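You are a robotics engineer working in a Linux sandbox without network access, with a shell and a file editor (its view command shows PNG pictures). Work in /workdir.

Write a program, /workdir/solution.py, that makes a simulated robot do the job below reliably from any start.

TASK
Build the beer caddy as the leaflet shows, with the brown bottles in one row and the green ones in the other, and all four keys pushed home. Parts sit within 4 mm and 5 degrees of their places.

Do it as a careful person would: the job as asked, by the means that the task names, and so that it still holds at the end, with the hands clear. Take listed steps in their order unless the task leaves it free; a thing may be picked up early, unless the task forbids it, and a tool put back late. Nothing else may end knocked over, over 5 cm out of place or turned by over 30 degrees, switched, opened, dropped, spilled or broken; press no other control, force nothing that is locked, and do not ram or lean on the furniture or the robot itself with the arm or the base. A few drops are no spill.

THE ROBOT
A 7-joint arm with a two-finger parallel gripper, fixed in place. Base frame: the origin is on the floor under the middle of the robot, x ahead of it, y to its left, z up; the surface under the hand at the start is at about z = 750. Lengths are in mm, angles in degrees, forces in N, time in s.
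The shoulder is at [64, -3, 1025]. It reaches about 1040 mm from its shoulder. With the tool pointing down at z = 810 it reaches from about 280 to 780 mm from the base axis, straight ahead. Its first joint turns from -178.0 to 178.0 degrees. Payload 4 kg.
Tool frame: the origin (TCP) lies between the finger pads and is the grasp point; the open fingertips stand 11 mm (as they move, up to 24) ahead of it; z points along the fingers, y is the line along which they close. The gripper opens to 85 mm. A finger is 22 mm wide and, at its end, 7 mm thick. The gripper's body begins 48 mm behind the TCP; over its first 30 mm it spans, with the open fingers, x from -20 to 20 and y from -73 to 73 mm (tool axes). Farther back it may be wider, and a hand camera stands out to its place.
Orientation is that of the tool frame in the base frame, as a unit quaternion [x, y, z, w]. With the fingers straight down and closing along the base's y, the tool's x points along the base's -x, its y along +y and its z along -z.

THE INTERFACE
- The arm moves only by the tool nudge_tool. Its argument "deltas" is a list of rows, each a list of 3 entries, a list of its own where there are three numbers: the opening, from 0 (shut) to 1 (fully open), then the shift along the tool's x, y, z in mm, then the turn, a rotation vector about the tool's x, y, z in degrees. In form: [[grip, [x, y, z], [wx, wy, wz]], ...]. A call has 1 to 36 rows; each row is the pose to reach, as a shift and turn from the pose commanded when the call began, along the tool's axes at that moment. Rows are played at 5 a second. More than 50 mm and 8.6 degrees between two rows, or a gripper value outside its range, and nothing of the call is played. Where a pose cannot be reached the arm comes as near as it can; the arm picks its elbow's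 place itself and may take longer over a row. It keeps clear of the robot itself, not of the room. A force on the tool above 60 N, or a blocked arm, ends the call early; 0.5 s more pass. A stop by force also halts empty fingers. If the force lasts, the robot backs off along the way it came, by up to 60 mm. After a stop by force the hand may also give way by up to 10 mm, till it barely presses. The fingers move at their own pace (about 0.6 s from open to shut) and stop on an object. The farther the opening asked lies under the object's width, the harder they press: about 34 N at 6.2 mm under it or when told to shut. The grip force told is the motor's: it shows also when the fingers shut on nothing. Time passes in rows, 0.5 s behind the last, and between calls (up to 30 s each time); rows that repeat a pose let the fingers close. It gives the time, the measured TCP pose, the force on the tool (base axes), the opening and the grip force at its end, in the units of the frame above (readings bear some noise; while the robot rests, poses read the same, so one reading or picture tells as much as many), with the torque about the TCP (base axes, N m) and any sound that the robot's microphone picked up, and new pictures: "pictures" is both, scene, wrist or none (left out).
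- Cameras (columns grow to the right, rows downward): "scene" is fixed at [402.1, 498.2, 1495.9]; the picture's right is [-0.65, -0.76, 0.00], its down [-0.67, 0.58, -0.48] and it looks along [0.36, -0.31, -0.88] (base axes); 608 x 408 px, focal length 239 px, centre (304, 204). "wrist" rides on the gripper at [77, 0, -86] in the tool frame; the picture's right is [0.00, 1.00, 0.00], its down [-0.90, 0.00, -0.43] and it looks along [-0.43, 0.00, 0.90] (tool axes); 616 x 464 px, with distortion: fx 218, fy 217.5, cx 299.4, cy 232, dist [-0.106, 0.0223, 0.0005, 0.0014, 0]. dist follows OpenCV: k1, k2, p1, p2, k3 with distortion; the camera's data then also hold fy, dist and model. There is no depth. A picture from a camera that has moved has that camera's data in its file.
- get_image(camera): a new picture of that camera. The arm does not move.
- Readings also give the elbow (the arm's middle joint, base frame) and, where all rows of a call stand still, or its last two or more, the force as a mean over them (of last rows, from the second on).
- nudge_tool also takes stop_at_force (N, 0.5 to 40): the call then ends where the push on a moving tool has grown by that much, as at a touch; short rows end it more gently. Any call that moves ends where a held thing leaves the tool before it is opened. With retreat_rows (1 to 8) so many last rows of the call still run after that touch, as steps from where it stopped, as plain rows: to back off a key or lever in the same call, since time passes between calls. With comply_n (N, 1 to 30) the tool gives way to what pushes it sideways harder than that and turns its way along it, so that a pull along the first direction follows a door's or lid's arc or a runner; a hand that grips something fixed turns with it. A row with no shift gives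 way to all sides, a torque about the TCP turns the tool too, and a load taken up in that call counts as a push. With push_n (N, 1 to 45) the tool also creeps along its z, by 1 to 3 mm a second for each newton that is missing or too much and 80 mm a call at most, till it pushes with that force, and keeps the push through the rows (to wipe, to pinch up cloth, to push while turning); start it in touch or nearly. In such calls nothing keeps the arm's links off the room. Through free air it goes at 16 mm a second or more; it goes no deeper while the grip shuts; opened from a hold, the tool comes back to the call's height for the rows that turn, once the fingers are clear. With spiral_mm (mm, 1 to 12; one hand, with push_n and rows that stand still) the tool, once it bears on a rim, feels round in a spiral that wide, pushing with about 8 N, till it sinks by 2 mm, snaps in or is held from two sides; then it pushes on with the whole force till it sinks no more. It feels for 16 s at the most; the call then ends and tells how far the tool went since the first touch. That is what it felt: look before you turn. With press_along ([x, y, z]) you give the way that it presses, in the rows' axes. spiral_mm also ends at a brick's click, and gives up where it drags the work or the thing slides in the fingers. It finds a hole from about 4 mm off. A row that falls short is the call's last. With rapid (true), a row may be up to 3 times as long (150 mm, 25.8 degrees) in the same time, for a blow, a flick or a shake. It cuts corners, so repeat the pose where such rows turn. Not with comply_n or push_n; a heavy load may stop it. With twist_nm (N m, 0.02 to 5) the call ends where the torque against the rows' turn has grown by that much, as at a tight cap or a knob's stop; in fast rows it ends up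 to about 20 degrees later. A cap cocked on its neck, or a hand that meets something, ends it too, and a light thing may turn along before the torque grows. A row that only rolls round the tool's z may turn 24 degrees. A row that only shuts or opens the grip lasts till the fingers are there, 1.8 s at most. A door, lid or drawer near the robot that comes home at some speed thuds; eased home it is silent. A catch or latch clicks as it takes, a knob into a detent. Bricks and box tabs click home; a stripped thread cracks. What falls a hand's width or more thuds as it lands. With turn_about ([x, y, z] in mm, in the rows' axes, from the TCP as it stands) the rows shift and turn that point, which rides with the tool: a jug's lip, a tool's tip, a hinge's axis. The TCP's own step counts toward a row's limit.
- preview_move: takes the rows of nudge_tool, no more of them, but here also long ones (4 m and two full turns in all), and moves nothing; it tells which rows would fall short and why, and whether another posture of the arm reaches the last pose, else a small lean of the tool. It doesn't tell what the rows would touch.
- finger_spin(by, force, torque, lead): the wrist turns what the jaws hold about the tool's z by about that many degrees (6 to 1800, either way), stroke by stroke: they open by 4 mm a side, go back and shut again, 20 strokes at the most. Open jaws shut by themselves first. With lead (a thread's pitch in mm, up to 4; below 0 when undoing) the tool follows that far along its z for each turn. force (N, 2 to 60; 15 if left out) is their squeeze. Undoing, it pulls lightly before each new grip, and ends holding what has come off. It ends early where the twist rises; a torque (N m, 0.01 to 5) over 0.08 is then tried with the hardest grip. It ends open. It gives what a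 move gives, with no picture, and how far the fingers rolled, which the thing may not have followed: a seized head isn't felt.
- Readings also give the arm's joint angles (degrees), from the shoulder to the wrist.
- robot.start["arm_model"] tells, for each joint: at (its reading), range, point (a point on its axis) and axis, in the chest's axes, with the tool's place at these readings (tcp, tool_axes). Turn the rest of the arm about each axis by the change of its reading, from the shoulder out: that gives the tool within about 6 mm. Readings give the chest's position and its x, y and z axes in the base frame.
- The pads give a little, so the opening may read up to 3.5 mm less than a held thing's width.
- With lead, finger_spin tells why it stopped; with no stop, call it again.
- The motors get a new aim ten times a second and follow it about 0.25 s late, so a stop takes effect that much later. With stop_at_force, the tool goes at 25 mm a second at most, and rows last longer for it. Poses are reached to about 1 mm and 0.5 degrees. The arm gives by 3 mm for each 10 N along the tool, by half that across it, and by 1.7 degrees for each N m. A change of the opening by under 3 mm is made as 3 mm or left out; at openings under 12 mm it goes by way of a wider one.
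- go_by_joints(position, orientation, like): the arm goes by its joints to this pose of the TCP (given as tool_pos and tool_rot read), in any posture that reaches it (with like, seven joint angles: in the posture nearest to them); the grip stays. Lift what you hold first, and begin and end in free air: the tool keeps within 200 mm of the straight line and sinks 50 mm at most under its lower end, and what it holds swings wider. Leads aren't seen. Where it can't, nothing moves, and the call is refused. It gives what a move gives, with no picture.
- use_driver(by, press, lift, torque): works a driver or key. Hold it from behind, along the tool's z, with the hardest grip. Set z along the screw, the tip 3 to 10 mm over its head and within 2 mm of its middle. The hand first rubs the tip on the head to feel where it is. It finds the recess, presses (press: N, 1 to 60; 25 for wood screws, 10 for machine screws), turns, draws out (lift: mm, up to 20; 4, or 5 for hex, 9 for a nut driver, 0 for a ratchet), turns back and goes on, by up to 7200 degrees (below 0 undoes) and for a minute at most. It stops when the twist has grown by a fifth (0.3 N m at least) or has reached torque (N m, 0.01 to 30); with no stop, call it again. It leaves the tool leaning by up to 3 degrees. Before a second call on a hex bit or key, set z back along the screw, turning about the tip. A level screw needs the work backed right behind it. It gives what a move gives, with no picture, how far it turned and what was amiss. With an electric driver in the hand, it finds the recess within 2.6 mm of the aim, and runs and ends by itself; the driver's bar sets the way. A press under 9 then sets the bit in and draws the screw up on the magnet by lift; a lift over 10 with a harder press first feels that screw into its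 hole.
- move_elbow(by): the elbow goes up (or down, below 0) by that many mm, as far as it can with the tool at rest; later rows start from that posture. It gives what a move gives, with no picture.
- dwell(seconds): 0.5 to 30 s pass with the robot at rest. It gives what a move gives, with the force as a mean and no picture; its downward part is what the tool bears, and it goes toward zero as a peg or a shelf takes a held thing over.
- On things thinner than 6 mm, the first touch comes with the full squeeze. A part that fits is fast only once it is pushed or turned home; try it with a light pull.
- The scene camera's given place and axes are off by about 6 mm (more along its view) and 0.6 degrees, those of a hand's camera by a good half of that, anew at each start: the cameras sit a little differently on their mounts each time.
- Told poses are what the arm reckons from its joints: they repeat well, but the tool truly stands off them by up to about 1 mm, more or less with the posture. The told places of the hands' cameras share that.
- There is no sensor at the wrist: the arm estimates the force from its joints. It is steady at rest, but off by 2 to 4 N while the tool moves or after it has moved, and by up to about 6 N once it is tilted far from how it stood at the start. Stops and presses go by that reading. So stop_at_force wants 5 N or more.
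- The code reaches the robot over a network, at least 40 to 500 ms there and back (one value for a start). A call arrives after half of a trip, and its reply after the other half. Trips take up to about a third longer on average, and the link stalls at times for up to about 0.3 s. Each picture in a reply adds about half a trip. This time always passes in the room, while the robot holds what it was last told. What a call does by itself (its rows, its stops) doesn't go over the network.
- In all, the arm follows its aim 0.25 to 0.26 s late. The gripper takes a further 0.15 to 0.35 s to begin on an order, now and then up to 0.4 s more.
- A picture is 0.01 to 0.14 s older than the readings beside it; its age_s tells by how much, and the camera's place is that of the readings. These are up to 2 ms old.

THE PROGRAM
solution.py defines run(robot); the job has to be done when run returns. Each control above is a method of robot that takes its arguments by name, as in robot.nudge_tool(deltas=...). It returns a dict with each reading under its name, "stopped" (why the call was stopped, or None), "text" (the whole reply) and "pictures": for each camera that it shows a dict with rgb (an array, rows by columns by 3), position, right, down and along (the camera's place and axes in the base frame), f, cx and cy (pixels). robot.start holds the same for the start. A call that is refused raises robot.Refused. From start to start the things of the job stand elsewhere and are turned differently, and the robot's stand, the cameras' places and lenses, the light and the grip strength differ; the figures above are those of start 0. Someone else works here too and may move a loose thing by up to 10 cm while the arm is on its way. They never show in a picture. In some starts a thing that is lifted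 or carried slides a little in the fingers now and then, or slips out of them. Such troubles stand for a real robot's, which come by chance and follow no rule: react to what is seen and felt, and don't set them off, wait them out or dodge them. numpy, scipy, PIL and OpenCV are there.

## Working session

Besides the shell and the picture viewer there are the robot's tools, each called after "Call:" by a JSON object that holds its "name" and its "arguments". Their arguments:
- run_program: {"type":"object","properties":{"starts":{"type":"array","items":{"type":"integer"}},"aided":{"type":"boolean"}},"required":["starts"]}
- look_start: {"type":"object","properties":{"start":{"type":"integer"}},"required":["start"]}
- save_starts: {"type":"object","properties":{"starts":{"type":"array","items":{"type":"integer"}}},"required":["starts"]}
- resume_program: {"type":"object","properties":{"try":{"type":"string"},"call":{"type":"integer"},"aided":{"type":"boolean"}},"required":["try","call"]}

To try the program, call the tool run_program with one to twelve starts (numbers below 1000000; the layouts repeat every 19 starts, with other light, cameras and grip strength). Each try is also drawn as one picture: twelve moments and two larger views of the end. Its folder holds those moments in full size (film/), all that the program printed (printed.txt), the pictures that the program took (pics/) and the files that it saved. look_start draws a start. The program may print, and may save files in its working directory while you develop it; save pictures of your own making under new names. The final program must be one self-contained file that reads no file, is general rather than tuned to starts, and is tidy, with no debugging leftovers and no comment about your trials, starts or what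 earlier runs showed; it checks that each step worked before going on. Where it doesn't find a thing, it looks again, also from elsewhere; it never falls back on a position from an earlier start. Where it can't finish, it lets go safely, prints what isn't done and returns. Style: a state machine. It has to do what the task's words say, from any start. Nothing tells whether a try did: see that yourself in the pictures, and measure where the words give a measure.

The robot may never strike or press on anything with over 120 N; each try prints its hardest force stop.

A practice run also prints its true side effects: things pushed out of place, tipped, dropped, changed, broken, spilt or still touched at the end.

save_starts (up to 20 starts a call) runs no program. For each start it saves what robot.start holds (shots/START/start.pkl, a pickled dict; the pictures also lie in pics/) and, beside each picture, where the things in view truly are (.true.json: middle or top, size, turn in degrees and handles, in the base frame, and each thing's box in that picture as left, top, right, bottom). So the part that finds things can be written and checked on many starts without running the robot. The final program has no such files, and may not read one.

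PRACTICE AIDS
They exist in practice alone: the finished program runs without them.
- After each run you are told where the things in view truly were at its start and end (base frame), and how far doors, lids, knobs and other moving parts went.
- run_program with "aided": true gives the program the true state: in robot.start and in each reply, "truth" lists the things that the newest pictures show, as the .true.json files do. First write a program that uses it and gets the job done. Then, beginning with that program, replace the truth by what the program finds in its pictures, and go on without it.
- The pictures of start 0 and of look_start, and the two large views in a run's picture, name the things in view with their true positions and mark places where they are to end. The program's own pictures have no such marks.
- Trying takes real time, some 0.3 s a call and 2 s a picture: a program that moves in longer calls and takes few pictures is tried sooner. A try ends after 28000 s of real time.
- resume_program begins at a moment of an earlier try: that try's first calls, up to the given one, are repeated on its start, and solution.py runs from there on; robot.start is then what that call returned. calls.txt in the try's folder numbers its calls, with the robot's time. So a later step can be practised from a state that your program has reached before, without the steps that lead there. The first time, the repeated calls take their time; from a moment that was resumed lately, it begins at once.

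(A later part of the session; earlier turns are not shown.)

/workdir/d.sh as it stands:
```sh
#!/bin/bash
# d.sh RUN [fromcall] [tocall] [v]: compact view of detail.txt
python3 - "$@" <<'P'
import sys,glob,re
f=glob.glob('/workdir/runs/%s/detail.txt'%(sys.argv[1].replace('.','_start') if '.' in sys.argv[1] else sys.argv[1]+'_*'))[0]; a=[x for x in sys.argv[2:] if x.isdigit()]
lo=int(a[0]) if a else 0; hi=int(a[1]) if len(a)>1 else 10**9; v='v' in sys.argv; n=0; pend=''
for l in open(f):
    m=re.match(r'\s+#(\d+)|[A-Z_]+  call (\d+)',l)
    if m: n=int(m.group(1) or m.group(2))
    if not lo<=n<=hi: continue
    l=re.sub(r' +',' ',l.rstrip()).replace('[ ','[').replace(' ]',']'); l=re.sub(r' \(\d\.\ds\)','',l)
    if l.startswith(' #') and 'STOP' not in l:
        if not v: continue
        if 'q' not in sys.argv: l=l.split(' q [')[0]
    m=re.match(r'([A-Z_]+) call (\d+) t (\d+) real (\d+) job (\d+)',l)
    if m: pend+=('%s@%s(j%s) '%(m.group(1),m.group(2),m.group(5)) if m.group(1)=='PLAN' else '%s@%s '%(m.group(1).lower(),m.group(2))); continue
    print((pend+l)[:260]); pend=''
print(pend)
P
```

Call:
{"name": "run_program", "arguments": {"starts": [19,21,22,24,25,26,27,30,31,32,33,34], "aided": true}}

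```text
start 19: the program ran to its end; ended at 1767 s after 731 calls; force stops 0; side effects: none; picture: runs/025_start19/film.png
truly, at the start (base frame, mm): caddy floor middle [512.0, 131.0, 763.0], turned 25.0 degrees; caddy end middle [528.0, -337.0, 892.0], turned -95.0 degrees; caddy side middle [536.0, -250.0, 798.0], turned -5.0 degrees; short divider middle [468.0, -111.0, 788.0], turned -95.0 degrees; caddy end middle [532.0, -294.0, 892.0], turned -95.0 degrees; caddy side middle [540.0, -206.0, 798.0], turned -5.0 degrees; short divider middle [627.0, -125.0, 788.0], turned -95.0 degrees; long divider middle [544.0, -162.0, 790.0], turned -5.0 degrees; caddy handle middle [528.0, 378.0, 778.0], turned 1.0 degrees; wedge key middle [545.0, 341.0, 780.0], turned 67.0 degrees; wedge key middle [439.0, 284.0, 772.0], turned -126.0 degrees; wedge key middle [448.0, 329.0, 780.0], turned 47.0 degrees; wedge key middle [717.0, 402.0, 772.0], turned -33.0 degrees; amber ale bottle middle [447.0, 447.0, 853.0], turned -144.0 degrees; amber ale bottle middle [527.0, 447.0, 853.0], turned -89.0 degrees; amber ale bottle middle [632.0, 448.0, 853.0], turned -89.0 degrees
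truly, at the end (base frame, mm): caddy floor middle [671.0, -8.0, 763.0], turned -14.0 degrees; caddy end middle [770.0, -33.0, 884.0], turned 165.0 degrees; caddy side middle [654.0, -73.0, 825.0], turned 166.0 degrees; caddy end middle [571.0, 17.0, 884.0], turned 166.0 degrees; caddy side middle [688.0, 57.0, 825.0], turned 166.0 degrees; long divider middle [670.0, -8.0, 803.0], turned -14.0 degrees; caddy handle middle [570.0, 17.0, 996.0], turned -13.0 degrees; wedge key middle [545.0, 341.0, 780.0], turned 67.0 degrees; wedge key middle [558.0, 21.0, 776.0], turned 165.0 degrees; wedge key middle [717.0, 402.0, 772.0], turned -33.0 degrees; amber ale bottle middle [598.0, -23.0, 871.0], turned 37.0 degrees; amber ale bottle middle [725.0, -56.0, 871.0], turned -119.0 degrees; amber ale bottle middle [662.0, -39.0, 871.0], turned 75.0 degrees; pale ale bottle middle [616.0, 41.0, 871.0], turned 64.0 degrees; pale ale bottle middle [743.0, 10.0, 871.0], turned 115.0 degrees; pale ale bottle middle [679.0, 26.0, 871.0], turned 151.0 degrees
Trouble: the hand touched something
Trouble: the hand touched something
Trouble: the arm was stopped on its way
Trouble: no way to take a handle
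Trouble: no way to take a handle
Trouble: no way to take a handle
Trouble: no way to take a handle
Trouble: no way to take a handle
Trouble: no way to take a handle
Trouble: no way to take a handle
Trouble: no way to take a handle
Trouble: no way to take a handle
Trouble: no way to take a handle
Not done: handle into the other end, handle key, handle key
END job 16 calls 731 t 1767 real 2385

start 21: the program ran to its end; ended at 1888 s after 788 calls; force stops 1, the hardest at 84 N; side effects: none; picture: runs/025_start21/film.png
truly, at the start (base frame, mm): caddy floor middle [513.0, -92.0, 763.0], turned 36.0 degrees; caddy end middle [505.0, -488.0, 892.0], turned -88.0 degrees; caddy side middle [502.0, -400.0, 798.0], turned 2.0 degrees; short divider middle [418.0, -271.0, 788.0], turned -88.0 degrees; caddy end middle [504.0, -444.0, 892.0], turned -88.0 degrees; caddy side middle [501.0, -356.0, 798.0], turned 2.0 degrees; short divider middle [577.0, -265.0, 788.0], turned -88.0 degrees; long divider middle [499.0, -312.0, 790.0], turned 2.0 degrees; caddy handle middle [480.0, 221.0, 778.0], turned 0.0 degrees; wedge key middle [564.0, 115.0, 761.0], turned 20.0 degrees; wedge key middle [398.0, 186.0, 780.0], turned 94.0 degrees; wedge key middle [520.0, 167.0, 782.0], turned -90.0 degrees; wedge key middle [637.0, 116.0, 772.0], turned 5.0 degrees; amber ale bottle middle [375.0, 290.0, 853.0], turned -90.0 degrees; amber ale bottle middle [480.0, 290.0, 853.0], turned -90.0 degrees; amber ale bottle middle [762.0, 295.0, 777.0], turned 84.0 degrees
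truly, at the end (base frame, mm): caddy floor middle [445.0, -51.0, 763.0], turned -90.0 degrees; caddy end middle [444.0, -153.0, 884.0], turned -90.0 degrees; caddy side middle [513.0, -51.0, 825.0], turned 90.0 degrees; caddy end middle [445.0, 51.0, 884.0], turned -90.0 degrees; caddy side middle [377.0, -50.0, 825.0], turned 90.0 degrees; caddy handle middle [445.0, -51.0, 996.0], turned 90.0 degrees; wedge key middle [444.0, -167.0, 1004.0], turned 89.0 degrees; wedge key middle [445.0, -167.0, 776.0], turned 90.0 degrees; wedge key middle [445.0, 64.0, 1004.0], turned -90.0 degrees; amber ale bottle middle [413.0, -117.0, 871.0], turned -151.0 degrees; amber ale bottle middle [412.0, 16.0, 871.0], turned -105.0 degrees; amber ale bottle middle [411.0, -51.0, 871.0], turned 120.0 degrees; pale ale bottle middle [479.0, -117.0, 871.0], turned 31.0 degrees; pale ale bottle middle [478.0, 13.0, 871.0], turned -15.0 degrees; pale ale bottle middle [479.0, -52.0, 871.0], turned 33.0 degrees
Trouble: the arm was stopped on its way
Trouble: the brown bottle is not where it was
Trouble: the hand touched something
Trouble: the brown bottle has moved in the fingers
Trouble: the arm was stopped on its way
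Trouble: the arm was stopped on its way
END job 19 calls 788 t 1888 real 2515

start 22: the program ran to its end; ended at 784 s after 262 calls; force stops 0; side effects: none; picture: runs/025_start22/film.png
truly, at the start (base frame, mm): caddy floor middle [611.0, 6.0, 763.0], turned -172.0 degrees; caddy end middle [563.0, -405.0, 892.0], turned -96.0 degrees; caddy side middle [571.0, -317.0, 798.0], turned -6.0 degrees; short divider middle [505.0, -178.0, 788.0], turned -96.0 degrees; caddy end middle [567.0, -361.0, 892.0], turned -96.0 degrees; caddy side middle [576.0, -274.0, 798.0], turned -6.0 degrees; short divider middle [664.0, -194.0, 788.0], turned -96.0 degrees; long divider middle [580.0, -230.0, 790.0], turned -6.0 degrees; caddy handle middle [580.0, 279.0, 778.0], turned -2.0 degrees; wedge key middle [588.0, 207.0, 780.0], turned -179.0 degrees; wedge key middle [483.0, 161.0, 757.0], turned 117.0 degrees; wedge key middle [658.0, 200.0, 769.0], turned 72.0 degrees; wedge key middle [732.0, 198.0, 780.0], turned -82.0 degrees; amber ale bottle middle [478.0, 352.0, 853.0], turned -92.0 degrees; amber ale bottle middle [604.0, 338.0, 853.0], turned -96.0 degrees; amber ale bottle middle [704.0, 352.0, 853.0], turned -39.0 degrees
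truly, at the end (base frame, mm): caddy floor middle [546.0, 27.0, 763.0], turned -101.0 degrees; caddy end middle [566.0, 130.0, 884.0], turned -101.0 degrees; caddy side middle [571.0, -317.0, 798.0], turned -6.0 degrees; short divider middle [505.0, -178.0, 788.0], turned -96.0 degrees; caddy end middle [526.0, -73.0, 884.0], turned -101.0 degrees; caddy side middle [576.0, -274.0, 798.0], turned -6.0 degrees; short divider middle [664.0, -194.0, 788.0], turned -96.0 degrees; long divider middle [580.0, -230.0, 790.0], turned -6.0 degrees; caddy handle middle [580.0, 279.0, 778.0], turned -2.0 degrees; wedge key middle [421.0, -560.0, 772.0], turned -114.0 degrees; wedge key middle [660.0, -108.0, 757.0], turned 134.0 degrees; wedge key middle [658.0, 200.0, 769.0], turned 72.0 degrees; wedge key middle [523.0, -87.0, 776.0], turned -101.0 degrees; amber ale bottle middle [478.0, 352.0, 853.0], turned -92.0 degrees; amber ale bottle middle [604.0, 338.0, 853.0], turned -96.0 degrees; amber ale bottle middle [704.0, 352.0, 853.0], turned -39.0 degrees
Trouble: the hand touched something
Trouble: the fingers missed the key
Trouble: the fingers missed the key
Trouble: the arm was stopped on its way
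Trouble: the arm was stopped on its way
Trouble: the arm was stopped on its way
Trouble: the arm was stopped on its way
Trouble: the arm was stopped on its way
Trouble: the arm was stopped on its way
Trouble: the arm was stopped on its way
Trouble: the arm was stopped on its way
Trouble: the arm was stopped on its way
Trouble: the arm was stopped on its way
Trouble: the arm was stopped on its way
Not done: floor key, side, side, long divider, short divider, short divider, brown bottle, brown bottle, brown bottle, green bottle, green bottle, green bottle, handle into one end, handle into the other end, handle key, handle key
END job 3 calls 262 t 783 real 1160

start 24: the program ran to its end; ended at 1327 s after 563 calls; force stops 0; side effects: none; picture: runs/025_start24/film.png
truly, at the start (base frame, mm): caddy floor middle [541.0, -53.0, 763.0], turned -20.0 degrees; caddy end middle [498.0, -483.0, 892.0], turned -89.0 degrees; caddy side middle [497.0, -395.0, 798.0], turned 1.0 degrees; short divider middle [415.0, -264.0, 788.0], turned -89.0 degrees; caddy end middle [498.0, -439.0, 892.0], turned -89.0 degrees; caddy side middle [496.0, -351.0, 798.0], turned 1.0 degrees; short divider middle [575.0, -262.0, 788.0], turned -89.0 degrees; long divider middle [496.0, -307.0, 790.0], turned 1.0 degrees; caddy handle middle [480.0, 221.0, 778.0], turned 0.0 degrees; wedge key middle [556.0, 184.0, 780.0], turned 160.0 degrees; wedge key middle [481.0, 164.0, 780.0], turned 73.0 degrees; wedge key middle [281.0, 210.0, 761.0], turned 100.0 degrees; wedge key middle [669.0, 144.0, 772.0], turned 124.0 degrees; amber ale bottle middle [324.0, 297.0, 853.0], turned 171.0 degrees; amber ale bottle middle [455.0, 300.0, 853.0], turned 56.0 degrees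; amber ale bottle middle [566.0, 286.0, 853.0], turned 95.0 degrees
truly, at the end (base frame, mm): caddy floor middle [445.0, -57.0, 763.0], turned -89.0 degrees; caddy end middle [446.0, -159.0, 884.0], turned -89.0 degrees; caddy side middle [512.0, -56.0, 825.0], turned 90.0 degrees; caddy end middle [444.0, 45.0, 884.0], turned -90.0 degrees; caddy side middle [377.0, -58.0, 825.0], turned 91.0 degrees; caddy handle middle [444.0, -58.0, 996.0], turned 90.0 degrees; wedge key middle [445.0, -174.0, 1004.0], turned 91.0 degrees; wedge key middle [443.0, 59.0, 1004.0], turned -90.0 degrees; wedge key middle [446.0, -173.0, 776.0], turned 91.0 degrees; amber ale bottle middle [412.0, -59.0, 871.0], turned 126.0 degrees; amber ale bottle middle [411.0, 10.0, 871.0], turned 42.0 degrees; amber ale bottle middle [411.0, -123.0, 871.0], turned -39.0 degrees; pale ale bottle middle [479.0, -120.0, 871.0], turned -165.0 degrees; pale ale bottle middle [478.0, 8.0, 871.0], turned -37.0 degrees; pale ale bottle middle [478.0, -57.0, 871.0], turned 150.0 degrees
END job 19 calls 563 t 1327 real 1841

start 25: the program ran to its end; ended at 1597 s after 710 calls; force stops 0; side effects: none; picture: runs/025_start25/film.png
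truly, at the start (base frame, mm): caddy floor middle [416.0, -146.0, 763.0], turned 29.0 degrees; caddy end middle [506.0, -536.0, 892.0], turned -89.0 degrees; caddy side middle [504.0, -448.0, 798.0], turned 1.0 degrees; short divider middle [421.0, -318.0, 788.0], turned -89.0 degrees; caddy end middle [505.0, -492.0, 892.0], turned -89.0 degrees; caddy side middle [503.0, -404.0, 798.0], turned 1.0 degrees; short divider middle [581.0, -314.0, 788.0], turned -89.0 degrees; long divider middle [502.0, -360.0, 790.0], turned 1.0 degrees; caddy handle middle [480.0, 171.0, 778.0], turned 0.0 degrees; wedge key middle [351.0, 84.0, 772.0], turned 0.0 degrees; wedge key middle [426.0, 247.0, 780.0], turned 154.0 degrees; wedge key middle [469.0, 91.0, 780.0], turned -31.0 degrees; wedge key middle [662.0, 175.0, 772.0], turned 98.0 degrees; amber ale bottle middle [375.0, 240.0, 853.0], turned -90.0 degrees; amber ale bottle middle [480.0, 240.0, 853.0], turned -90.0 degrees; amber ale bottle middle [615.0, 239.0, 853.0], turned 176.0 degrees
truly, at the end (base frame, mm): caddy floor middle [471.0, -104.0, 763.0], turned -90.0 degrees; caddy end middle [471.0, -206.0, 884.0], turned -90.0 degrees; caddy side middle [539.0, -104.0, 825.0], turned -90.0 degrees; caddy end middle [471.0, -2.0, 884.0], turned -90.0 degrees; caddy side middle [403.0, -104.0, 825.0], turned 90.0 degrees; caddy handle middle [471.0, -102.0, 996.0], turned 90.0 degrees; wedge key middle [470.0, 14.0, 1004.0], turned 90.0 degrees; wedge key middle [472.0, -218.0, 1004.0], turned 90.0 degrees; wedge key middle [471.0, -220.0, 776.0], turned 90.0 degrees; wedge key middle [470.0, 12.0, 776.0], turned -90.0 degrees; amber ale bottle middle [438.0, -170.0, 871.0], turned -150.0 degrees; amber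 ale bottle middle [437.0, -37.0, 871.0], turned -109.0 degrees; amber ale bottle middle [438.0, -104.0, 871.0], turned 42.0 degrees; pale ale bottle middle [505.0, -169.0, 871.0], turned -166.0 degrees; pale ale bottle middle [506.0, -40.0, 871.0], turned -105.0 degrees; pale ale bottle middle [505.0, -104.0, 871.0], turned 58.0 degrees
Trouble: the hand touched something
Trouble: the hand touched something
Trouble: the part does not go in
Trouble: the green bottle has slid too far in the fingers
Trouble: the green bottle has slid too far in the fingers
END job 19 calls 710 t 1597 real 2226

start 26: the program ran to its end; ended at 610 s after 258 calls; force stops 1, the hardest at 135 N; side effects: none; picture: runs/025_start26/film.png
truly, at the start (base frame, mm): caddy floor middle [591.0, -41.0, 763.0], turned 17.0 degrees; caddy end middle [517.0, -470.0, 892.0], turned -91.0 degrees; caddy side middle [519.0, -382.0, 798.0], turned -1.0 degrees; short divider middle [442.0, -248.0, 788.0], turned -91.0 degrees; caddy end middle [518.0, -426.0, 892.0], turned -91.0 degrees; caddy side middle [520.0, -338.0, 798.0], turned -1.0 degrees; short divider middle [602.0, -251.0, 788.0], turned -91.0 degrees; long divider middle [521.0, -294.0, 790.0], turned -1.0 degrees; caddy handle middle [530.0, 221.0, 778.0], turned 0.0 degrees; wedge key middle [361.0, 299.0, 772.0], turned -136.0 degrees; wedge key middle [373.0, 107.0, 757.0], turned 77.0 degrees; wedge key middle [605.0, 131.0, 762.0], turned 57.0 degrees; wedge key middle [708.0, 169.0, 772.0], turned -81.0 degrees; amber ale bottle middle [425.0, 290.0, 853.0], turned -90.0 degrees; amber ale bottle middle [450.0, 156.0, 853.0], turned -142.0 degrees; amber ale bottle middle [635.0, 290.0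, 853.0], turned -90.0 degrees
truly, at the end (base frame, mm): caddy floor middle [482.0, 7.0, 767.0], turned 95.0 degrees; caddy end middle [517.0, -470.0, 892.0], turned -91.0 degrees; caddy side middle [519.0, -382.0, 798.0], turned -1.0 degrees; short divider middle [442.0, -248.0, 788.0], turned -91.0 degrees; caddy end middle [518.0, -426.0, 892.0], turned -91.0 degrees; caddy side middle [520.0, -338.0, 798.0], turned -1.0 degrees; short divider middle [602.0, -251.0, 788.0], turned -91.0 degrees; long divider middle [521.0, -293.0, 790.0], turned -1.0 degrees; caddy handle middle [530.0, 221.0, 778.0], turned 0.0 degrees; wedge key middle [361.0, 299.0, 772.0], turned -136.0 degrees; wedge key middle [373.0, 107.0, 757.0], turned 77.0 degrees; wedge key middle [605.0, 131.0, 762.0], turned 57.0 degrees; wedge key middle [708.0, 169.0, 772.0], turned -81.0 degrees; amber ale bottle middle [425.0, 290.0, 853.0], turned -90.0 degrees; amber ale bottle middle [430.0, 500.0, 845.0], turned -107.0 degrees; amber ale bottle middle [635.0, 290.0, 853.0], turned -90.0 degrees
Trouble: the arm was stopped on its way
Trouble: the hand touched something
Trouble: the floor is not where it was
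Trouble: the floor is not where it was
Trouble: the floor is not where it was
Trouble: the floor is not where it was
Trouble: the floor is not where it was
Trouble: the floor is not where it was
Trouble: the floor is not where it was
Trouble: the floor is not where it was
Trouble: the floor is not where it was
Trouble: the floor is not where it was
Not done: end, end, floor key, floor key, side, side, long divider, short divider, short divider, brown bottle, brown bottle, brown bottle, green bottle, green bottle, green bottle, handle into one end, handle into the other end, handle key, handle key
END job 0 calls 258 t 610 real 1027

start 27: the program ran to its end; ended at 1520 s after 633 calls; force stops 0; side effects: none; picture: runs/025_start27/film.png
truly, at the start (base frame, mm): caddy floor middle [537.0, -16.0, 763.0], turned 177.0 degrees; caddy end middle [489.0, -462.0, 892.0], turned -95.0 degrees; caddy side middle [497.0, -374.0, 798.0], turned -5.0 degrees; short divider middle [430.0, -235.0, 788.0], turned -95.0 degrees; caddy end middle [493.0, -418.0, 892.0], turned -95.0 degrees; caddy side middle [502.0, -330.0, 798.0], turned -5.0 degrees; short divider middle [589.0, -250.0, 788.0], turned -95.0 degrees; long divider middle [506.0, -287.0, 790.0], turned -5.0 degrees; caddy handle middle [480.0, 221.0, 778.0], turned 0.0 degrees; wedge key middle [598.0, 132.0, 762.0], turned -90.0 degrees; wedge key middle [564.0, 158.0, 769.0], turned -74.0 degrees; wedge key middle [281.0, 128.0, 757.0], turned 22.0 degrees; wedge key middle [649.0, 117.0, 772.0], turned -50.0 degrees; amber ale bottle middle [336.0, 297.0, 853.0], turned -79.0 degrees; amber ale bottle middle [489.0, 302.0, 853.0], turned 103.0 degrees; amber ale bottle middle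 [585.0, 290.0, 853.0], turned -90.0 degrees
truly, at the end (base frame, mm): caddy floor middle [470.0, -41.0, 763.0], turned 90.0 degrees; caddy end middle [471.0, -143.0, 884.0], turned -90.0 degrees; caddy side middle [538.0, -41.0, 825.0], turned 90.0 degrees; caddy end middle [470.0, 61.0, 884.0], turned 90.0 degrees; caddy side middle [403.0, -41.0, 825.0], turned 90.0 degrees; short divider middle [470.0, -8.0, 806.0], turned -90.0 degrees; caddy handle middle [471.0, -41.0, 996.0], turned 90.0 degrees; wedge key middle [471.0, -157.0, 1004.0], turned -90.0 degrees; wedge key middle [471.0, 74.0, 1004.0], turned 90.0 degrees; wedge key middle [471.0, -157.0, 776.0], turned 90.0 degrees; wedge key middle [470.0, 75.0, 776.0], turned 91.0 degrees; amber ale bottle middle [437.0, -42.0, 871.0], turned -49.0 degrees; amber ale bottle middle [438.0, -107.0, 871.0], turned -31.0 degrees; amber ale bottle middle [437.0, 23.0, 871.0], turned -105.0 degrees; pale ale bottle middle [501.0, 24.0, 871.0], turned -15.0 degrees; pale ale bottle middle [504.0, -105.0, 871.0], turned -55.0 degrees
Trouble: the fingers missed the key
Trouble: the fingers missed the key
END job 19 calls 633 t 1520 real 2035

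start 30: the program ran to its end; ended at 597 s after 247 calls; force stops 1, the hardest at 91 N; side effects: none; picture: runs/025_start30/film.png
truly, at the start (base frame, mm): caddy floor middle [490.0, -80.0, 763.0], turned 5.0 degrees; caddy end middle [502.0, -519.0, 892.0], turned -87.0 degrees; caddy side middle [497.0, -432.0, 798.0], turned 3.0 degrees; short divider middle [409.0, -304.0, 788.0], turned -87.0 degrees; caddy end middle [499.0, -475.0, 892.0], turned -87.0 degrees; caddy side middle [494.0, -388.0, 798.0], turned 3.0 degrees; short divider middle [569.0, -295.0, 788.0], turned -87.0 degrees; long divider middle [492.0, -344.0, 790.0], turned 3.0 degrees; caddy handle middle [480.0, 171.0, 778.0], turned 0.0 degrees; wedge key middle [280.0, 254.0, 757.0], turned -20.0 degrees; wedge key middle [440.0, 117.0, 782.0], turned -90.0 degrees; wedge key middle [313.0, 158.0, 772.0], turned 91.0 degrees; wedge key middle [668.0, 184.0, 772.0], turned -152.0 degrees; amber ale bottle middle [560.0, 99.0, 853.0], turned 47.0 degrees; amber ale bottle middle [464.0, 239.0, 853.0], turned 127.0 degrees; amber ale bottle middle [585.0, 240.0, 853.0], turned -90.0 degrees
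truly, at the end (base frame, mm): caddy floor middle [446.0, -66.0, 763.0], turned 87.0 degrees; caddy end middle [502.0, -519.0, 892.0], turned -87.0 degrees; caddy side middle [497.0, -432.0, 798.0], turned 3.0 degrees; short divider middle [409.0, -304.0, 788.0], turned -87.0 degrees; caddy end middle [499.0, -475.0, 892.0], turned -87.0 degrees; caddy side middle [494.0, -388.0, 798.0], turned 3.0 degrees; short divider middle [569.0, -295.0, 788.0], turned -87.0 degrees; long divider middle [492.0, -344.0, 790.0], turned 3.0 degrees; caddy handle middle [480.0, 171.0, 778.0], turned 0.0 degrees; wedge key middle [280.0, 254.0, 757.0], turned -20.0 degrees; wedge key middle [440.0, 117.0, 782.0], turned -90.0 degrees; wedge key middle [313.0, 158.0, 772.0], turned 91.0 degrees; wedge key middle [668.0, 184.0, 772.0], turned -152.0 degrees; amber ale bottle middle [560.0, 99.0, 853.0], turned 47.0 degrees; amber ale bottle middle [464.0, 239.0, 853.0], turned 127.0 degrees; amber ale bottle middle [585.0, 240.0, 853.0], turned -90.0 degrees
Trouble: the arm was stopped on its way
Trouble: the floor has slipped out
Trouble: the floor is not where it was
Trouble: the floor is not where it was
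Trouble: the floor is not where it was
Trouble: the floor is not where it was
Trouble: the floor is not where it was
Trouble: the floor is not where it was
Trouble: the floor is not where it was
Trouble: the floor is not where it was
Trouble: the floor is not where it was
Trouble: the floor is not where it was
Not done: end, end, floor key, floor key, side, side, long divider, short divider, short divider, brown bottle, brown bottle, brown bottle, green bottle, green bottle, green bottle, handle into one end, handle into the other end, handle key, handle key
END job 0 calls 247 t 596 real 1013

start 31: the program ran to its end; ended at 876 s after 318 calls; force stops 0; side effects: none; picture: runs/025_start31/film.png
truly, at the start (base frame, mm): caddy floor middle [575.0, -36.0, 763.0], turned 1.0 degrees; caddy end middle [515.0, -487.0, 892.0], turned -90.0 degrees; caddy side middle [515.0, -399.0, 798.0], turned 0.0 degrees; short divider middle [435.0, -267.0, 788.0], turned -90.0 degrees; caddy end middle [515.0, -443.0, 892.0], turned -90.0 degrees; caddy side middle [515.0, -355.0, 798.0], turned 0.0 degrees; short divider middle [595.0, -267.0, 788.0], turned -90.0 degrees; long divider middle [515.0, -311.0, 790.0], turned 0.0 degrees; caddy handle middle [512.0, 226.0, 778.0], turned -5.0 degrees; wedge key middle [505.0, 173.0, 780.0], turned -122.0 degrees; wedge key middle [417.0, 114.0, 757.0], turned 44.0 degrees; wedge key middle [604.0, 179.0, 780.0], turned -62.0 degrees; wedge key middle [747.0, 141.0, 772.0], turned 140.0 degrees; amber ale bottle middle [397.0, 299.0, 853.0], turned 28.0 degrees; amber ale bottle middle [517.0, 295.0, 853.0], turned -95.0 degrees; amber ale bottle middle [634.0, 281.0, 853.0], turned -35.0 degrees
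truly, at the end (base frame, mm): caddy floor middle [521.0, -47.0, 763.0], turned -90.0 degrees; caddy end middle [515.0, -487.0, 892.0], turned -90.0 degrees; caddy side middle [515.0, -399.0, 798.0], turned 0.0 degrees; short divider middle [435.0, -267.0, 788.0], turned -90.0 degrees; caddy end middle [521.0, 55.0, 884.0], turned -90.0 degrees; caddy side middle [515.0, -355.0, 798.0], turned 0.0 degrees; short divider middle [595.0, -267.0, 788.0], turned -90.0 degrees; long divider middle [515.0, -311.0, 790.0], turned 0.0 degrees; caddy handle middle [512.0, 226.0, 778.0], turned -5.0 degrees; wedge key middle [505.0, 173.0, 780.0], turned -122.0 degrees; wedge key middle [417.0, 114.0, 757.0], turned 44.0 degrees; wedge key middle [604.0, 179.0, 780.0], turned -62.0 degrees; wedge key middle [747.0, 141.0, 772.0], turned 140.0 degrees; amber ale bottle middle [397.0, 299.0, 853.0], turned 28.0 degrees; amber ale bottle middle [517.0, 295.0, 853.0], turned -95.0 degrees; amber ale bottle middle [634.0, 281.0, 853.0], turned -35.0 degrees
Trouble: the end is not where it was
Trouble: the hand touched something
Trouble: the end is not where it was
Trouble: the end is not where it was
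Trouble: the end is not where it was
Trouble: the hand touched something
Trouble: the end is not where it was
Trouble: the end is not where it was
Trouble: the end is not where it was
Trouble: the end is not where it was
Trouble: the end is not where it was
Trouble: the end is not where it was
Trouble: the end is not where it was
Not done: end, floor key, floor key, side, side, long divider, short divider, short divider, brown bottle, brown bottle, brown bottle, green bottle, green bottle, green bottle, handle into one end, handle into the other end, handle key, handle key
END job 1 calls 318 t 876 real 1330

start 32: the program ran to its end; ended at 1263 s after 552 calls; force stops 0; side effects: none; picture: runs/025_start32/film.png
truly, at the start (base frame, mm): caddy floor middle [552.0, 48.0, 763.0], turned 15.0 degrees; caddy end middle [544.0, -333.0, 892.0], turned -85.0 degrees; caddy side middle [536.0, -246.0, 798.0], turned 5.0 degrees; short divider middle [446.0, -121.0, 788.0], turned -85.0 degrees; caddy end middle [540.0, -289.0, 892.0], turned -85.0 degrees; caddy side middle [533.0, -202.0, 798.0], turned 5.0 degrees; short divider middle [605.0, -107.0, 788.0], turned -85.0 degrees; long divider middle [529.0, -158.0, 790.0], turned 5.0 degrees; caddy handle middle [527.0, 359.0, 778.0], turned -5.0 degrees; wedge key middle [498.0, 293.0, 782.0], turned -128.0 degrees; wedge key middle [360.0, 441.0, 772.0], turned -80.0 degrees; wedge key middle [352.0, 316.0, 763.0], turned -9.0 degrees; wedge key middle [747.0, 288.0, 772.0], turned -14.0 degrees; amber ale bottle middle [418.0, 453.0, 853.0], turned -15.0 degrees; amber ale bottle middle [532.0, 428.0, 853.0], turned -95.0 degrees; amber ale bottle middle [622.0, 430.0, 853.0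], turned 126.0 degrees
truly, at the end (base frame, mm): caddy floor middle [446.0, 93.0, 763.0], turned 90.0 degrees; caddy end middle [447.0, 196.0, 884.0], turned 90.0 degrees; caddy side middle [514.0, 93.0, 825.0], turned 90.0 degrees; short divider middle [447.0, 126.0, 806.0], turned -91.0 degrees; caddy end middle [446.0, -9.0, 884.0], turned -90.0 degrees; caddy side middle [379.0, 94.0, 825.0], turned -90.0 degrees; short divider middle [447.0, 60.0, 806.0], turned -90.0 degrees; caddy handle middle [446.0, 93.0, 996.0], turned 90.0 degrees; wedge key middle [446.0, -23.0, 1004.0], turned 90.0 degrees; wedge key middle [446.0, 209.0, 776.0], turned 90.0 degrees; wedge key middle [447.0, 209.0, 1004.0], turned -90.0 degrees; amber ale bottle middle [480.0, 28.0, 871.0], turned -90.0 degrees; amber ale bottle middle [480.0, 157.0, 871.0], turned -21.0 degrees; amber ale bottle middle [480.0, 91.0, 871.0], turned 155.0 degrees; pale ale bottle middle [412.0, 28.0, 871.0], turned -169.0 degrees; pale ale bottle middle [414.0, 159.0, 871.0], turned -51.0 degrees
END job 19 calls 552 t 1263 real 1663

start 33: the program ran to its end; ended at 1528 s after 656 calls; force stops 0; side effects: none; picture: runs/025_start33/film.png
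truly, at the start (base frame, mm): caddy floor middle [548.0, 17.0, 763.0], turned 92.0 degrees; caddy end middle [566.0, -422.0, 892.0], turned -85.0 degrees; caddy side middle [559.0, -334.0, 798.0], turned 5.0 degrees; short divider middle [469.0, -209.0, 788.0], turned -85.0 degrees; caddy end middle [562.0, -378.0, 892.0], turned -85.0 degrees; caddy side middle [555.0, -290.0, 798.0], turned 5.0 degrees; short divider middle [628.0, -196.0, 788.0], turned -85.0 degrees; long divider middle [552.0, -247.0, 790.0], turned 5.0 degrees; caddy handle middle [530.0, 271.0, 778.0], turned 0.0 degrees; wedge key middle [400.0, 175.0, 762.0], turned 6.0 degrees; wedge key middle [451.0, 200.0, 780.0], turned -137.0 degrees; wedge key middle [532.0, 208.0, 780.0], turned -170.0 degrees; wedge key middle [717.0, 221.0, 757.0], turned -22.0 degrees; amber ale bottle middle [385.0, 355.0, 853.0], turned 81.0 degrees; amber ale bottle middle [530.0, 340.0, 853.0], turned -90.0 degrees; amber ale bottle middle [635.0, 340.0, 853.0], turned -90.0 degrees
truly, at the end (base frame, mm): caddy floor middle [517.0, 8.0, 763.0], turned 89.0 degrees; caddy end middle [519.0, 110.0, 884.0], turned -91.0 degrees; caddy side middle [450.0, 10.0, 825.0], turned -91.0 degrees; short divider middle [519.0, 42.0, 806.0], turned -91.0 degrees; caddy end middle [515.0, -94.0, 884.0], turned -91.0 degrees; caddy side middle [585.0, 7.0, 825.0], turned 89.0 degrees; short divider middle [517.0, -24.0, 806.0], turned -92.0 degrees; long divider middle [518.0, 9.0, 803.0], turned -91.0 degrees; caddy handle middle [530.0, 271.0, 778.0], turned 0.0 degrees; wedge key middle [400.0, 175.0, 762.0], turned 6.0 degrees; wedge key middle [515.0, -108.0, 776.0], turned 89.0 degrees; wedge key middle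 [717.0, 221.0, 757.0], turned -22.0 degrees; amber ale bottle middle [549.0, -58.0, 871.0], turned 4.0 degrees; amber ale bottle middle [553.0, 73.0, 871.0], turned -106.0 degrees; amber ale bottle middle [552.0, 7.0, 871.0], turned -121.0 degrees; pale ale bottle middle [484.0, -58.0, 871.0], turned -154.0 degrees
Trouble: the hand touched something
Trouble: the hand touched something
Trouble: there is no free way
Trouble: there is no free way
Trouble: there is no free way
Trouble: no way to take a green bottle
Trouble: no way to take a green bottle
Trouble: no way to take a green bottle
Trouble: no way to take a green bottle
Trouble: no way to take a green bottle
Trouble: no way to take a green bottle
Trouble: no way to take a green bottle
Trouble: no way to take a green bottle
Trouble: no way to take a green bottle
Trouble: no way to take a green bottle
Trouble: no way to take a green bottle
Trouble: no way to take a green bottle
Not done: green bottle, handle into one end, handle into the other end, handle key, handle key
END job 14 calls 656 t 1528 real 2084

start 34: the program ran to its end; ended at 1358 s after 534 calls; force stops 0; side effects: none; picture: runs/025_start34/film.png
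truly, at the start (base frame, mm): caddy floor middle [473.0, 92.0, 763.0], turned 165.0 degrees; caddy end middle [480.0, -380.0, 892.0], turned -90.0 degrees; caddy side middle [480.0, -292.0, 798.0], turned 0.0 degrees; short divider middle [400.0, -160.0, 788.0], turned -90.0 degrees; caddy end middle [480.0, -336.0, 892.0], turned -90.0 degrees; caddy side middle [480.0, -248.0, 798.0], turned 0.0 degrees; short divider middle [560.0, -160.0, 788.0], turned -90.0 degrees; long divider middle [480.0, -204.0, 790.0], turned 0.0 degrees; caddy handle middle [465.0, 330.0, 778.0], turned -3.0 degrees; wedge key middle [315.0, 204.0, 757.0], turned -59.0 degrees; wedge key middle [429.0, 243.0, 772.0], turned 80.0 degrees; wedge key middle [387.0, 257.0, 780.0], turned -26.0 degrees; wedge key middle [644.0, 219.0, 772.0], turned 54.0 degrees; amber ale bottle middle [375.0, 394.0, 853.0], turned -108.0 degrees; amber ale bottle middle [469.0, 399.0, 853.0], turned -93.0 degrees; amber ale bottle middle [545.0, 390.0, 853.0], turned -157.0 degrees
truly, at the end (base frame, mm): caddy floor middle [446.0, 55.0, 763.0], turned -90.0 degrees; caddy end middle [445.0, 158.0, 884.0], turned 90.0 degrees; caddy side middle [513.0, 55.0, 825.0], turned 90.0 degrees; short divider middle [446.0, 88.0, 806.0], turned -90.0 degrees; caddy end middle [446.0, -46.0, 884.0], turned 90.0 degrees; caddy side middle [378.0, 55.0, 825.0], turned -90.0 degrees; short divider middle [446.0, 22.0, 806.0], turned -90.0 degrees; caddy handle middle [445.0, 57.0, 996.0], turned -90.0 degrees; wedge key middle [446.0, -59.0, 1004.0], turned -90.0 degrees; wedge key middle [445.0, 173.0, 1004.0], turned 90.0 degrees; wedge key middle [446.0, -61.0, 776.0], turned 90.0 degrees; amber ale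 bottle middle [478.0, 121.0, 871.0], turned -32.0 degrees; amber ale bottle middle [480.0, 56.0, 871.0], turned -123.0 degrees; amber ale bottle middle [478.0, -11.0, 871.0], turned 36.0 degrees; pale ale bottle middle [412.0, -11.0, 871.0], turned -127.0 degrees; pale ale bottle middle [411.0, 120.0, 871.0], turned 175.0 degrees
END job 19 calls 534 t 1358 real 1787
```

```bash
cd /workdir && ./d.sh 025.26 40 75 v | cut -c1-200; echo ======; ./d.sh 025.30 26 62 v | cut -c1-200
```

```text
insert@40  #41 rows 5 sf 14 p [431. 497.7 941.8] F [-0.8 0.6 -3.9] w 26.8
 #42 rows 2 sf 12 p [429.9 497.1 940.6] F [-0.3 0.6 -3.6] w 26.8
 #43 rows 4 sf 16.0 p [430.6 497.5 937.] F [-0.1 -0.6 2.9] w 26.8
 touch beyond -1.5
 #44 rows 2 sf None p [430.5 497.5 937.] F [0.5 0.7 -1.5] w 26.8
release@44  #45 rows 1 sf None p [430.5 497.5 937.2] F [0.5 0.8 0.6] w 52.4
 #46 rows 8 sf 15 p [430.9 488.2 986.2] F [0.2 0.2 -0.2] w 52.4
PLAN@46(j0)  plan set down the floor: floor at [590. -41.8 763.] tilt 0 g0 -> [495. -45.1 750.]
inspect@46 pick@46  #47 rows 30 sf None p [701.9 -7.5 829.] F [0.1 1.3 -0.1] w 52.4
 [11] refit pic 48 floor d [0.5 0.4 0.1] sh 0.95 n 303 T-est [0.6 0.2 0.] yaw -0.2 tilt 0/0.0
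 #49 rows 2 sf None p [702.7 -6.7 829.3] F [0.7 0.6 0.1] w 76.5
 #50 rows 8 sf 10 p [702. -7. 779.] F [0.7 -0.5 -0.3] w 76.5
 #51 rows 1 sf None p [702.1 -7.1 779.4] F [-0.1 0. -0.4] w 60.0
 #53 rows 7 sf 25 p [702.7 -6.6 824.4] F [-0.1 1.7 -2.5] w 60.0
carry@53  #54 rows 31 sf None p [494.7 -166.5 986.5] F [1. 0.7 -4.6] w 84.0
 #54 STOP stopped in row 28: the force on the tool passed its limit at {'stops so far': '1, the hardest at 135 N'} [1. 0.7 -4.6]
TROUBLE the arm was stopped on its way
recover@54  #55 rows 5 sf 30 p [495.9 -167.9 1014.9] F [0.8 1.2 0.4] w 0.0
 #55 STOP {'stops so far': '1, the hardest at 135 N'} [0.8 1.2 0.4]
carry@55  #56 rows 6 sf None p [494.8 -161.4 824.6] F [0.6 1.2 -1.2] w 0.0
 #56 STOP {'heard': 'thud', 'stops so far': '1, the hardest at 135 N'} [0.6 1.2 -1.2]
 UNEXPECTED caddy floor [482.0, 7.0, 767.0] yaw 95.0 tilt 178 off 68
 [13] slide pic 57 SLID [-2.4 8.2 17.1] sh 0.28 n 131 T-est [56.4 13. 17.2] yaw 5.1 tilt 178/16.8
 #58 rows 5 sf None p [495.2 -166.3 831.8] F [1. 0.2 0.3] w 0.0
 #58 STOP {'stops so far': '1, the hardest at 135 N'} [1. 0.2 0.3]
 [14] slide pic 59 still sh 0.14 n 131 T-est [51.8 12.9 -41.3] yaw 5.0 tilt 178/0.2
approach@59  #60 rows 6 sf 15 p [494.7 -166. 804.4] F [0. 0.5 0.] w 0.0
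 #60 STOP {'stops so far': '1, the hardest at 135 N'} [0. 0.5 0.]
align@60  [15] slide pic 61 SLID [-1.1 6.9 21.3] sh 0.26 n 131 T-est [48.2 12.5 56.1] yaw 4.9 tilt 178/21.3
 [16] hold pic 61 xzp [-0.8 -0.6 -0.3] cad [0. 0. 0. 0. 0.] sh 0.07 n 14 sup 0.67 T-est [48.1 12.6 54.1] yaw 4.9 tilt 178/20.9 | T-est [-89.4 78.2 4.]
 #62 rows 4 sf 12.0 p [495.3 -172.5 810.8] F [0.4 1.5 4.7] w 0.0
 #62 STOP {'stops so far': '1, the hardest at 135 N'} [0.4 1.5 4.7]
 [17] slide pic 63 SLID [-2.5 0.2 17.] sh 0.54 n 131 T-est [55.9 13.3 37.5] yaw 5.0 tilt 178/17.5
 [18] hold pic 63 xzp [-1. -0.3 -0.1] cad [0. 0. 0. 0. 0.] sh 0.16 n 13 sup 0.67 T-est [55.6 13.3 36.2] yaw 5.0 tilt 178/17.4 | T-est [-89.4 78.2 4.]
 #64 rows 4 sf 12.0 p [496.3 -174.5 814.6] F [2. -0.4 1.] w 0.0
 #64 STOP stopped in row 2: the force on the tool changed by as much a {'stops so far': '1, the hardest at 135 N'} [2. -0.4 1.]
TROUBLE the hand touched something
recover@64  #65 rows 1 sf None p [496. -174.5 814.3] F [2.3 -0.5 0.1] w 76.0
 #65 STOP {'stops so far': '1, the hardest at 135 N'} [2.3 -0.5 0.1]
 #66 rows 8 sf 30 p [494.8 -166.6 830.8] F [1.2 -0.3 0.1] w 76.0
 #66 STOP {'stops so far': '1, the hardest at 135 N'} [1.2 -0.3 0.1]
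survey@66  #67 rows 9 sf None p [469.4 -150.3 1130.6] F [0. 0.8 -1.6] w 76.0
 #67 STOP {'stops so far': '1, the hardest at 135 N'} [0. 0.8 -1.6]
 #69 rows 10 sf None p [470.6 180.2 1129.6] F [0.4 0.5 0.1] w 76.0
 #69 STOP {'stops so far': '1, the hardest at 135 N'} [0.4 0.5 0.1]
 #71 rows 11 sf None p [601. 60. 1079.8] F [-0.3 1.4 -1.1] w 76.0
 #71 STOP {'stops so far': '1, the hardest at 135 N'} [-0.3 1.4 -1.1]
 #73 rows 8 sf None p [540. 330. 1080.3] F [0.7 0.5 -0.2] w 76.0
 #73 STOP {'stops so far': '1, the hardest at 135 N'} [0.7 0.5 -0.2]
 #75 rows 12 sf None p [430. 469.7 1109.] F [-0.2 0.4 -0.4] w 76.0
 #75 STOP {'stops so far': '1, the hardest at 135 N'} [-0.2 0.4 -0.4]

======
PLAN@26(j0)  plan set down the floor: floor at [489.4 -80. 763.] tilt 0 g0 -> [420. -94. 750.]
inspect@26 pick@26  #27 rows 10 sf None p [606. -69.8 829.] F [-0.9 0.4 -0.1] w 85.2
 [5] refit pic 28 floor d [-0.3 0.1 -0.1] sh 0.97 n 323 T-est [0.9 -0.3 0.] yaw -0.3 tilt 0/0.0
 #29 rows 2 sf None p [605.1 -69.4 829.3] F [-0.5 0.6 0.] w 76.3
 #30 rows 8 sf 10 p [605.5 -69.3 779.1] F [-0.4 0.8 0.8] w 76.3
 #31 rows 1 sf None p [605.3 -69.1 778.8] F [-0.2 0.7 0.5] w 60.1
 #33 rows 7 sf 25 p [605.7 -69. 825.] F [-0.4 0.9 -0.5] w 60.1
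carry@33  #34 rows 31 sf None p [435.3 -199.1 998.2] F [-1.5 0.7 1.1] w 77.2
 #34 STOP stopped in row 28: the force on the tool passed its limit at {'stops so far': '1, the hardest at 91 N'} [-1.5 0.7 1.1]
TROUBLE the arm was stopped on its way
recover@34  #35 rows 5 sf 30 p [435.2 -198.9 1011.7] F [-0.2 -0.1 -0.2] w 0.0
 #35 STOP {'heard': 'thud', 'stops so far': '1, the hardest at 91 N'} [-0.2 -0.1 -0.2]
carry@35  #36 rows 6 sf None p [420.3 -210.1 823.] F [-0.7 0.7 0.5] w 0.0
 #36 STOP {'stops so far': '1, the hardest at 91 N'} [-0.7 0.7 0.5]
 UNEXPECTED caddy floor [446.0, -66.0, 763.0] yaw 87.0 tilt 180 off 58
 [7] slide pic 37 SLID [0.4 11.4 -2.9] sh 0.49 n 114 T-est [25. -26.2 -40.2] yaw -3.1 tilt 180/3.0
 #38 rows 2 sf None p [420.5 -209.3 835.5] F [-0.8 0.6 -1.1] w 0.0
 #38 STOP {'stops so far': '1, the hardest at 91 N'} [-0.8 0.6 -1.1]
 [8] slide pic 39 SLID [-0.6 4.4 3.1] sh 0.46 n 114 T-est [30.3 -25.6 -33.9] yaw -3.1 tilt 180/2.8
 #40 rows 2 sf None p [420.3 -210.8 839.7] F [-0.4 -0.8 -0.9] w 0.0
 #40 STOP {'stops so far': '1, the hardest at 91 N'} [-0.4 -0.8 -0.9]
 [9] slide pic 41 SLID [1.3 -1.2 -9.5] sh 0.41 n 114 T-est [14.6 -25.8 -69.6] yaw -3.0 tilt 180/9.7
approach@41  #42 rows 7 sf 15 p [420. -209.6 810.8] F [0.5 0.3 1.] w 0.0
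 #42 STOP {'stops so far': '1, the hardest at 91 N'} [0.5 0.3 1.]
align@42  [10] slide pic 43 SLID [0.5 11.8 -17.3] sh 0.46 n 114 T-est [13.4 -25.7 -47.9] yaw -3.0 tilt 180/17.3
 [11] hold pic 43 xzp [0.5 0.3 0.1] cad [0. 0. 0. 0. 0.] sh 0.17 n 18 sup 0.67 T-est [14. -25.6 -47.7] yaw -2.9 tilt 180/17.2 | T-est [-41.6 17.7 0.]
 #44 rows 5 sf 12.0 p [420.5 -203.1 821.5] F [0.1 0.7 -0.6] w 0.0
 #44 STOP {'stops so far': '1, the hardest at 91 N'} [0.1 0.7 -0.6]
 [12] slide pic 45 SLID [1.9 0.1 -13.8] sh 0.30 n 114 T-est [11.9 -26.3 -49.6] yaw -3.1 tilt 180/13.7
 [13] hold pic 45 xzp [-0.2 -0. -0.] cad [0. 0. 0. 0. 0.] sh 0.19 n 7 sup 0.67 T-est [11.7 -26.3 -49.6] yaw -3.1 tilt 180/13.7 | T-est [-41.6 17.7 0.]
 #46 rows 3 sf 12.0 p [420.5 -201.2 821.3] F [1.3 1.2 0.] w 0.0
 #46 STOP {'stops so far': '1, the hardest at 91 N'} [1.3 1.2 0.]
 [14] slide pic 47 still sh 0.04 n 114 T-est [27.6 -25.2 -18.9] yaw -2.9 tilt 180/0.2
 [15] hold pic 47 xzp [0. -0. 0.] cad [0. 0. 0. 0. 0.] sh 0.03 n 1 sup 0.67 T-est [27.6 -25.2 -19.] yaw -2.9 tilt 180/0.2 | T-est [-41.6 17.7 0.]
insert@47  #48 rows 5 sf 14 p [419.4 -201.7 808.7] F [1.1 1.2 0.6] w 0.0
 #48 STOP {'stops so far': '1, the hardest at 91 N'} [1.1 1.2 0.6]
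 #49 rows 2 sf 12 p [419.7 -201.5 807.1] F [0.8 1. 0.5] w 0.0
 #49 STOP {'stops so far': '1, the hardest at 91 N'} [0.8 1. 0.5]
 #50 rows 4 sf 16.0 p [419.2 -202.3 800.3] F [0.9 0.5 0.] w 0.0
 #50 STOP {'stops so far': '1, the hardest at 91 N'} [0.9 0.5 0.]
 #51 rows 2 sf 16.0 p [420. -202.3 799.1] F [1. 1.6 0.3] w 0.0
 #51 STOP {'stops so far': '1, the hardest at 91 N'} [1. 1.6 0.3]
 #52 rows 2 sf 16.0 p [419.2 -203.6 796.9] F [1.4 1.4 0.1] w 0.0
 #52 STOP {'stops so far': '1, the hardest at 91 N'} [1.4 1.4 0.1]
 touch beyond 5.6
 #53 rows 2 sf None p [420.3 -202.1 796.2] F [1.7 0.8 -0.3] w 0.0
 #53 STOP {'stops so far': '1, the hardest at 91 N'} [1.7 0.8 -0.3]
release@53 TROUBLE the floor has slipped out
recover@53  #54 rows 1 sf None p [420.2 -202.2 796.2] F [1.7 0.9 -0.2] w 76.0
 #54 STOP {'stops so far': '1, the hardest at 91 N'} [1.7 0.9 -0.2]
 #55 rows 13 sf 30 p [419.5 -201.6 847.4] F [1.1 0.4 0.3] w 76.0
 #55 STOP {'stops so far': '1, the hardest at 91 N'} [1.1 0.4 0.3]
survey@55  #56 rows 12 sf None p [470.8 -150.1 1129.8] F [0.4 0. 1.3] w 76.0
 #56 STOP {'stops so far': '1, the hardest at 91 N'} [0.4 0. 1.3]
 #58 rows 10 sf None p [470. 180.2 1130.2] F [-1.1 -0.5 0.3] w 76.0
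 #58 STOP {'stops so far': '1, the hardest at 91 N'} [-1.1 -0.5 0.3]
 #60 rows 11 sf None p [600.4 59.2 1079.] F [0.3 0.1 0.7] w 76.0
 #60 STOP {'stops so far': '1, the hardest at 91 N'} [0.3 0.1 0.7]
 #62 rows 8 sf None p [540.1 330.6 1080.4] F [0.1 0.1 0.8] w 76.0
 #62 STOP {'stops so far': '1, the hardest at 91 N'} [0.1 0.1 0.8]
```

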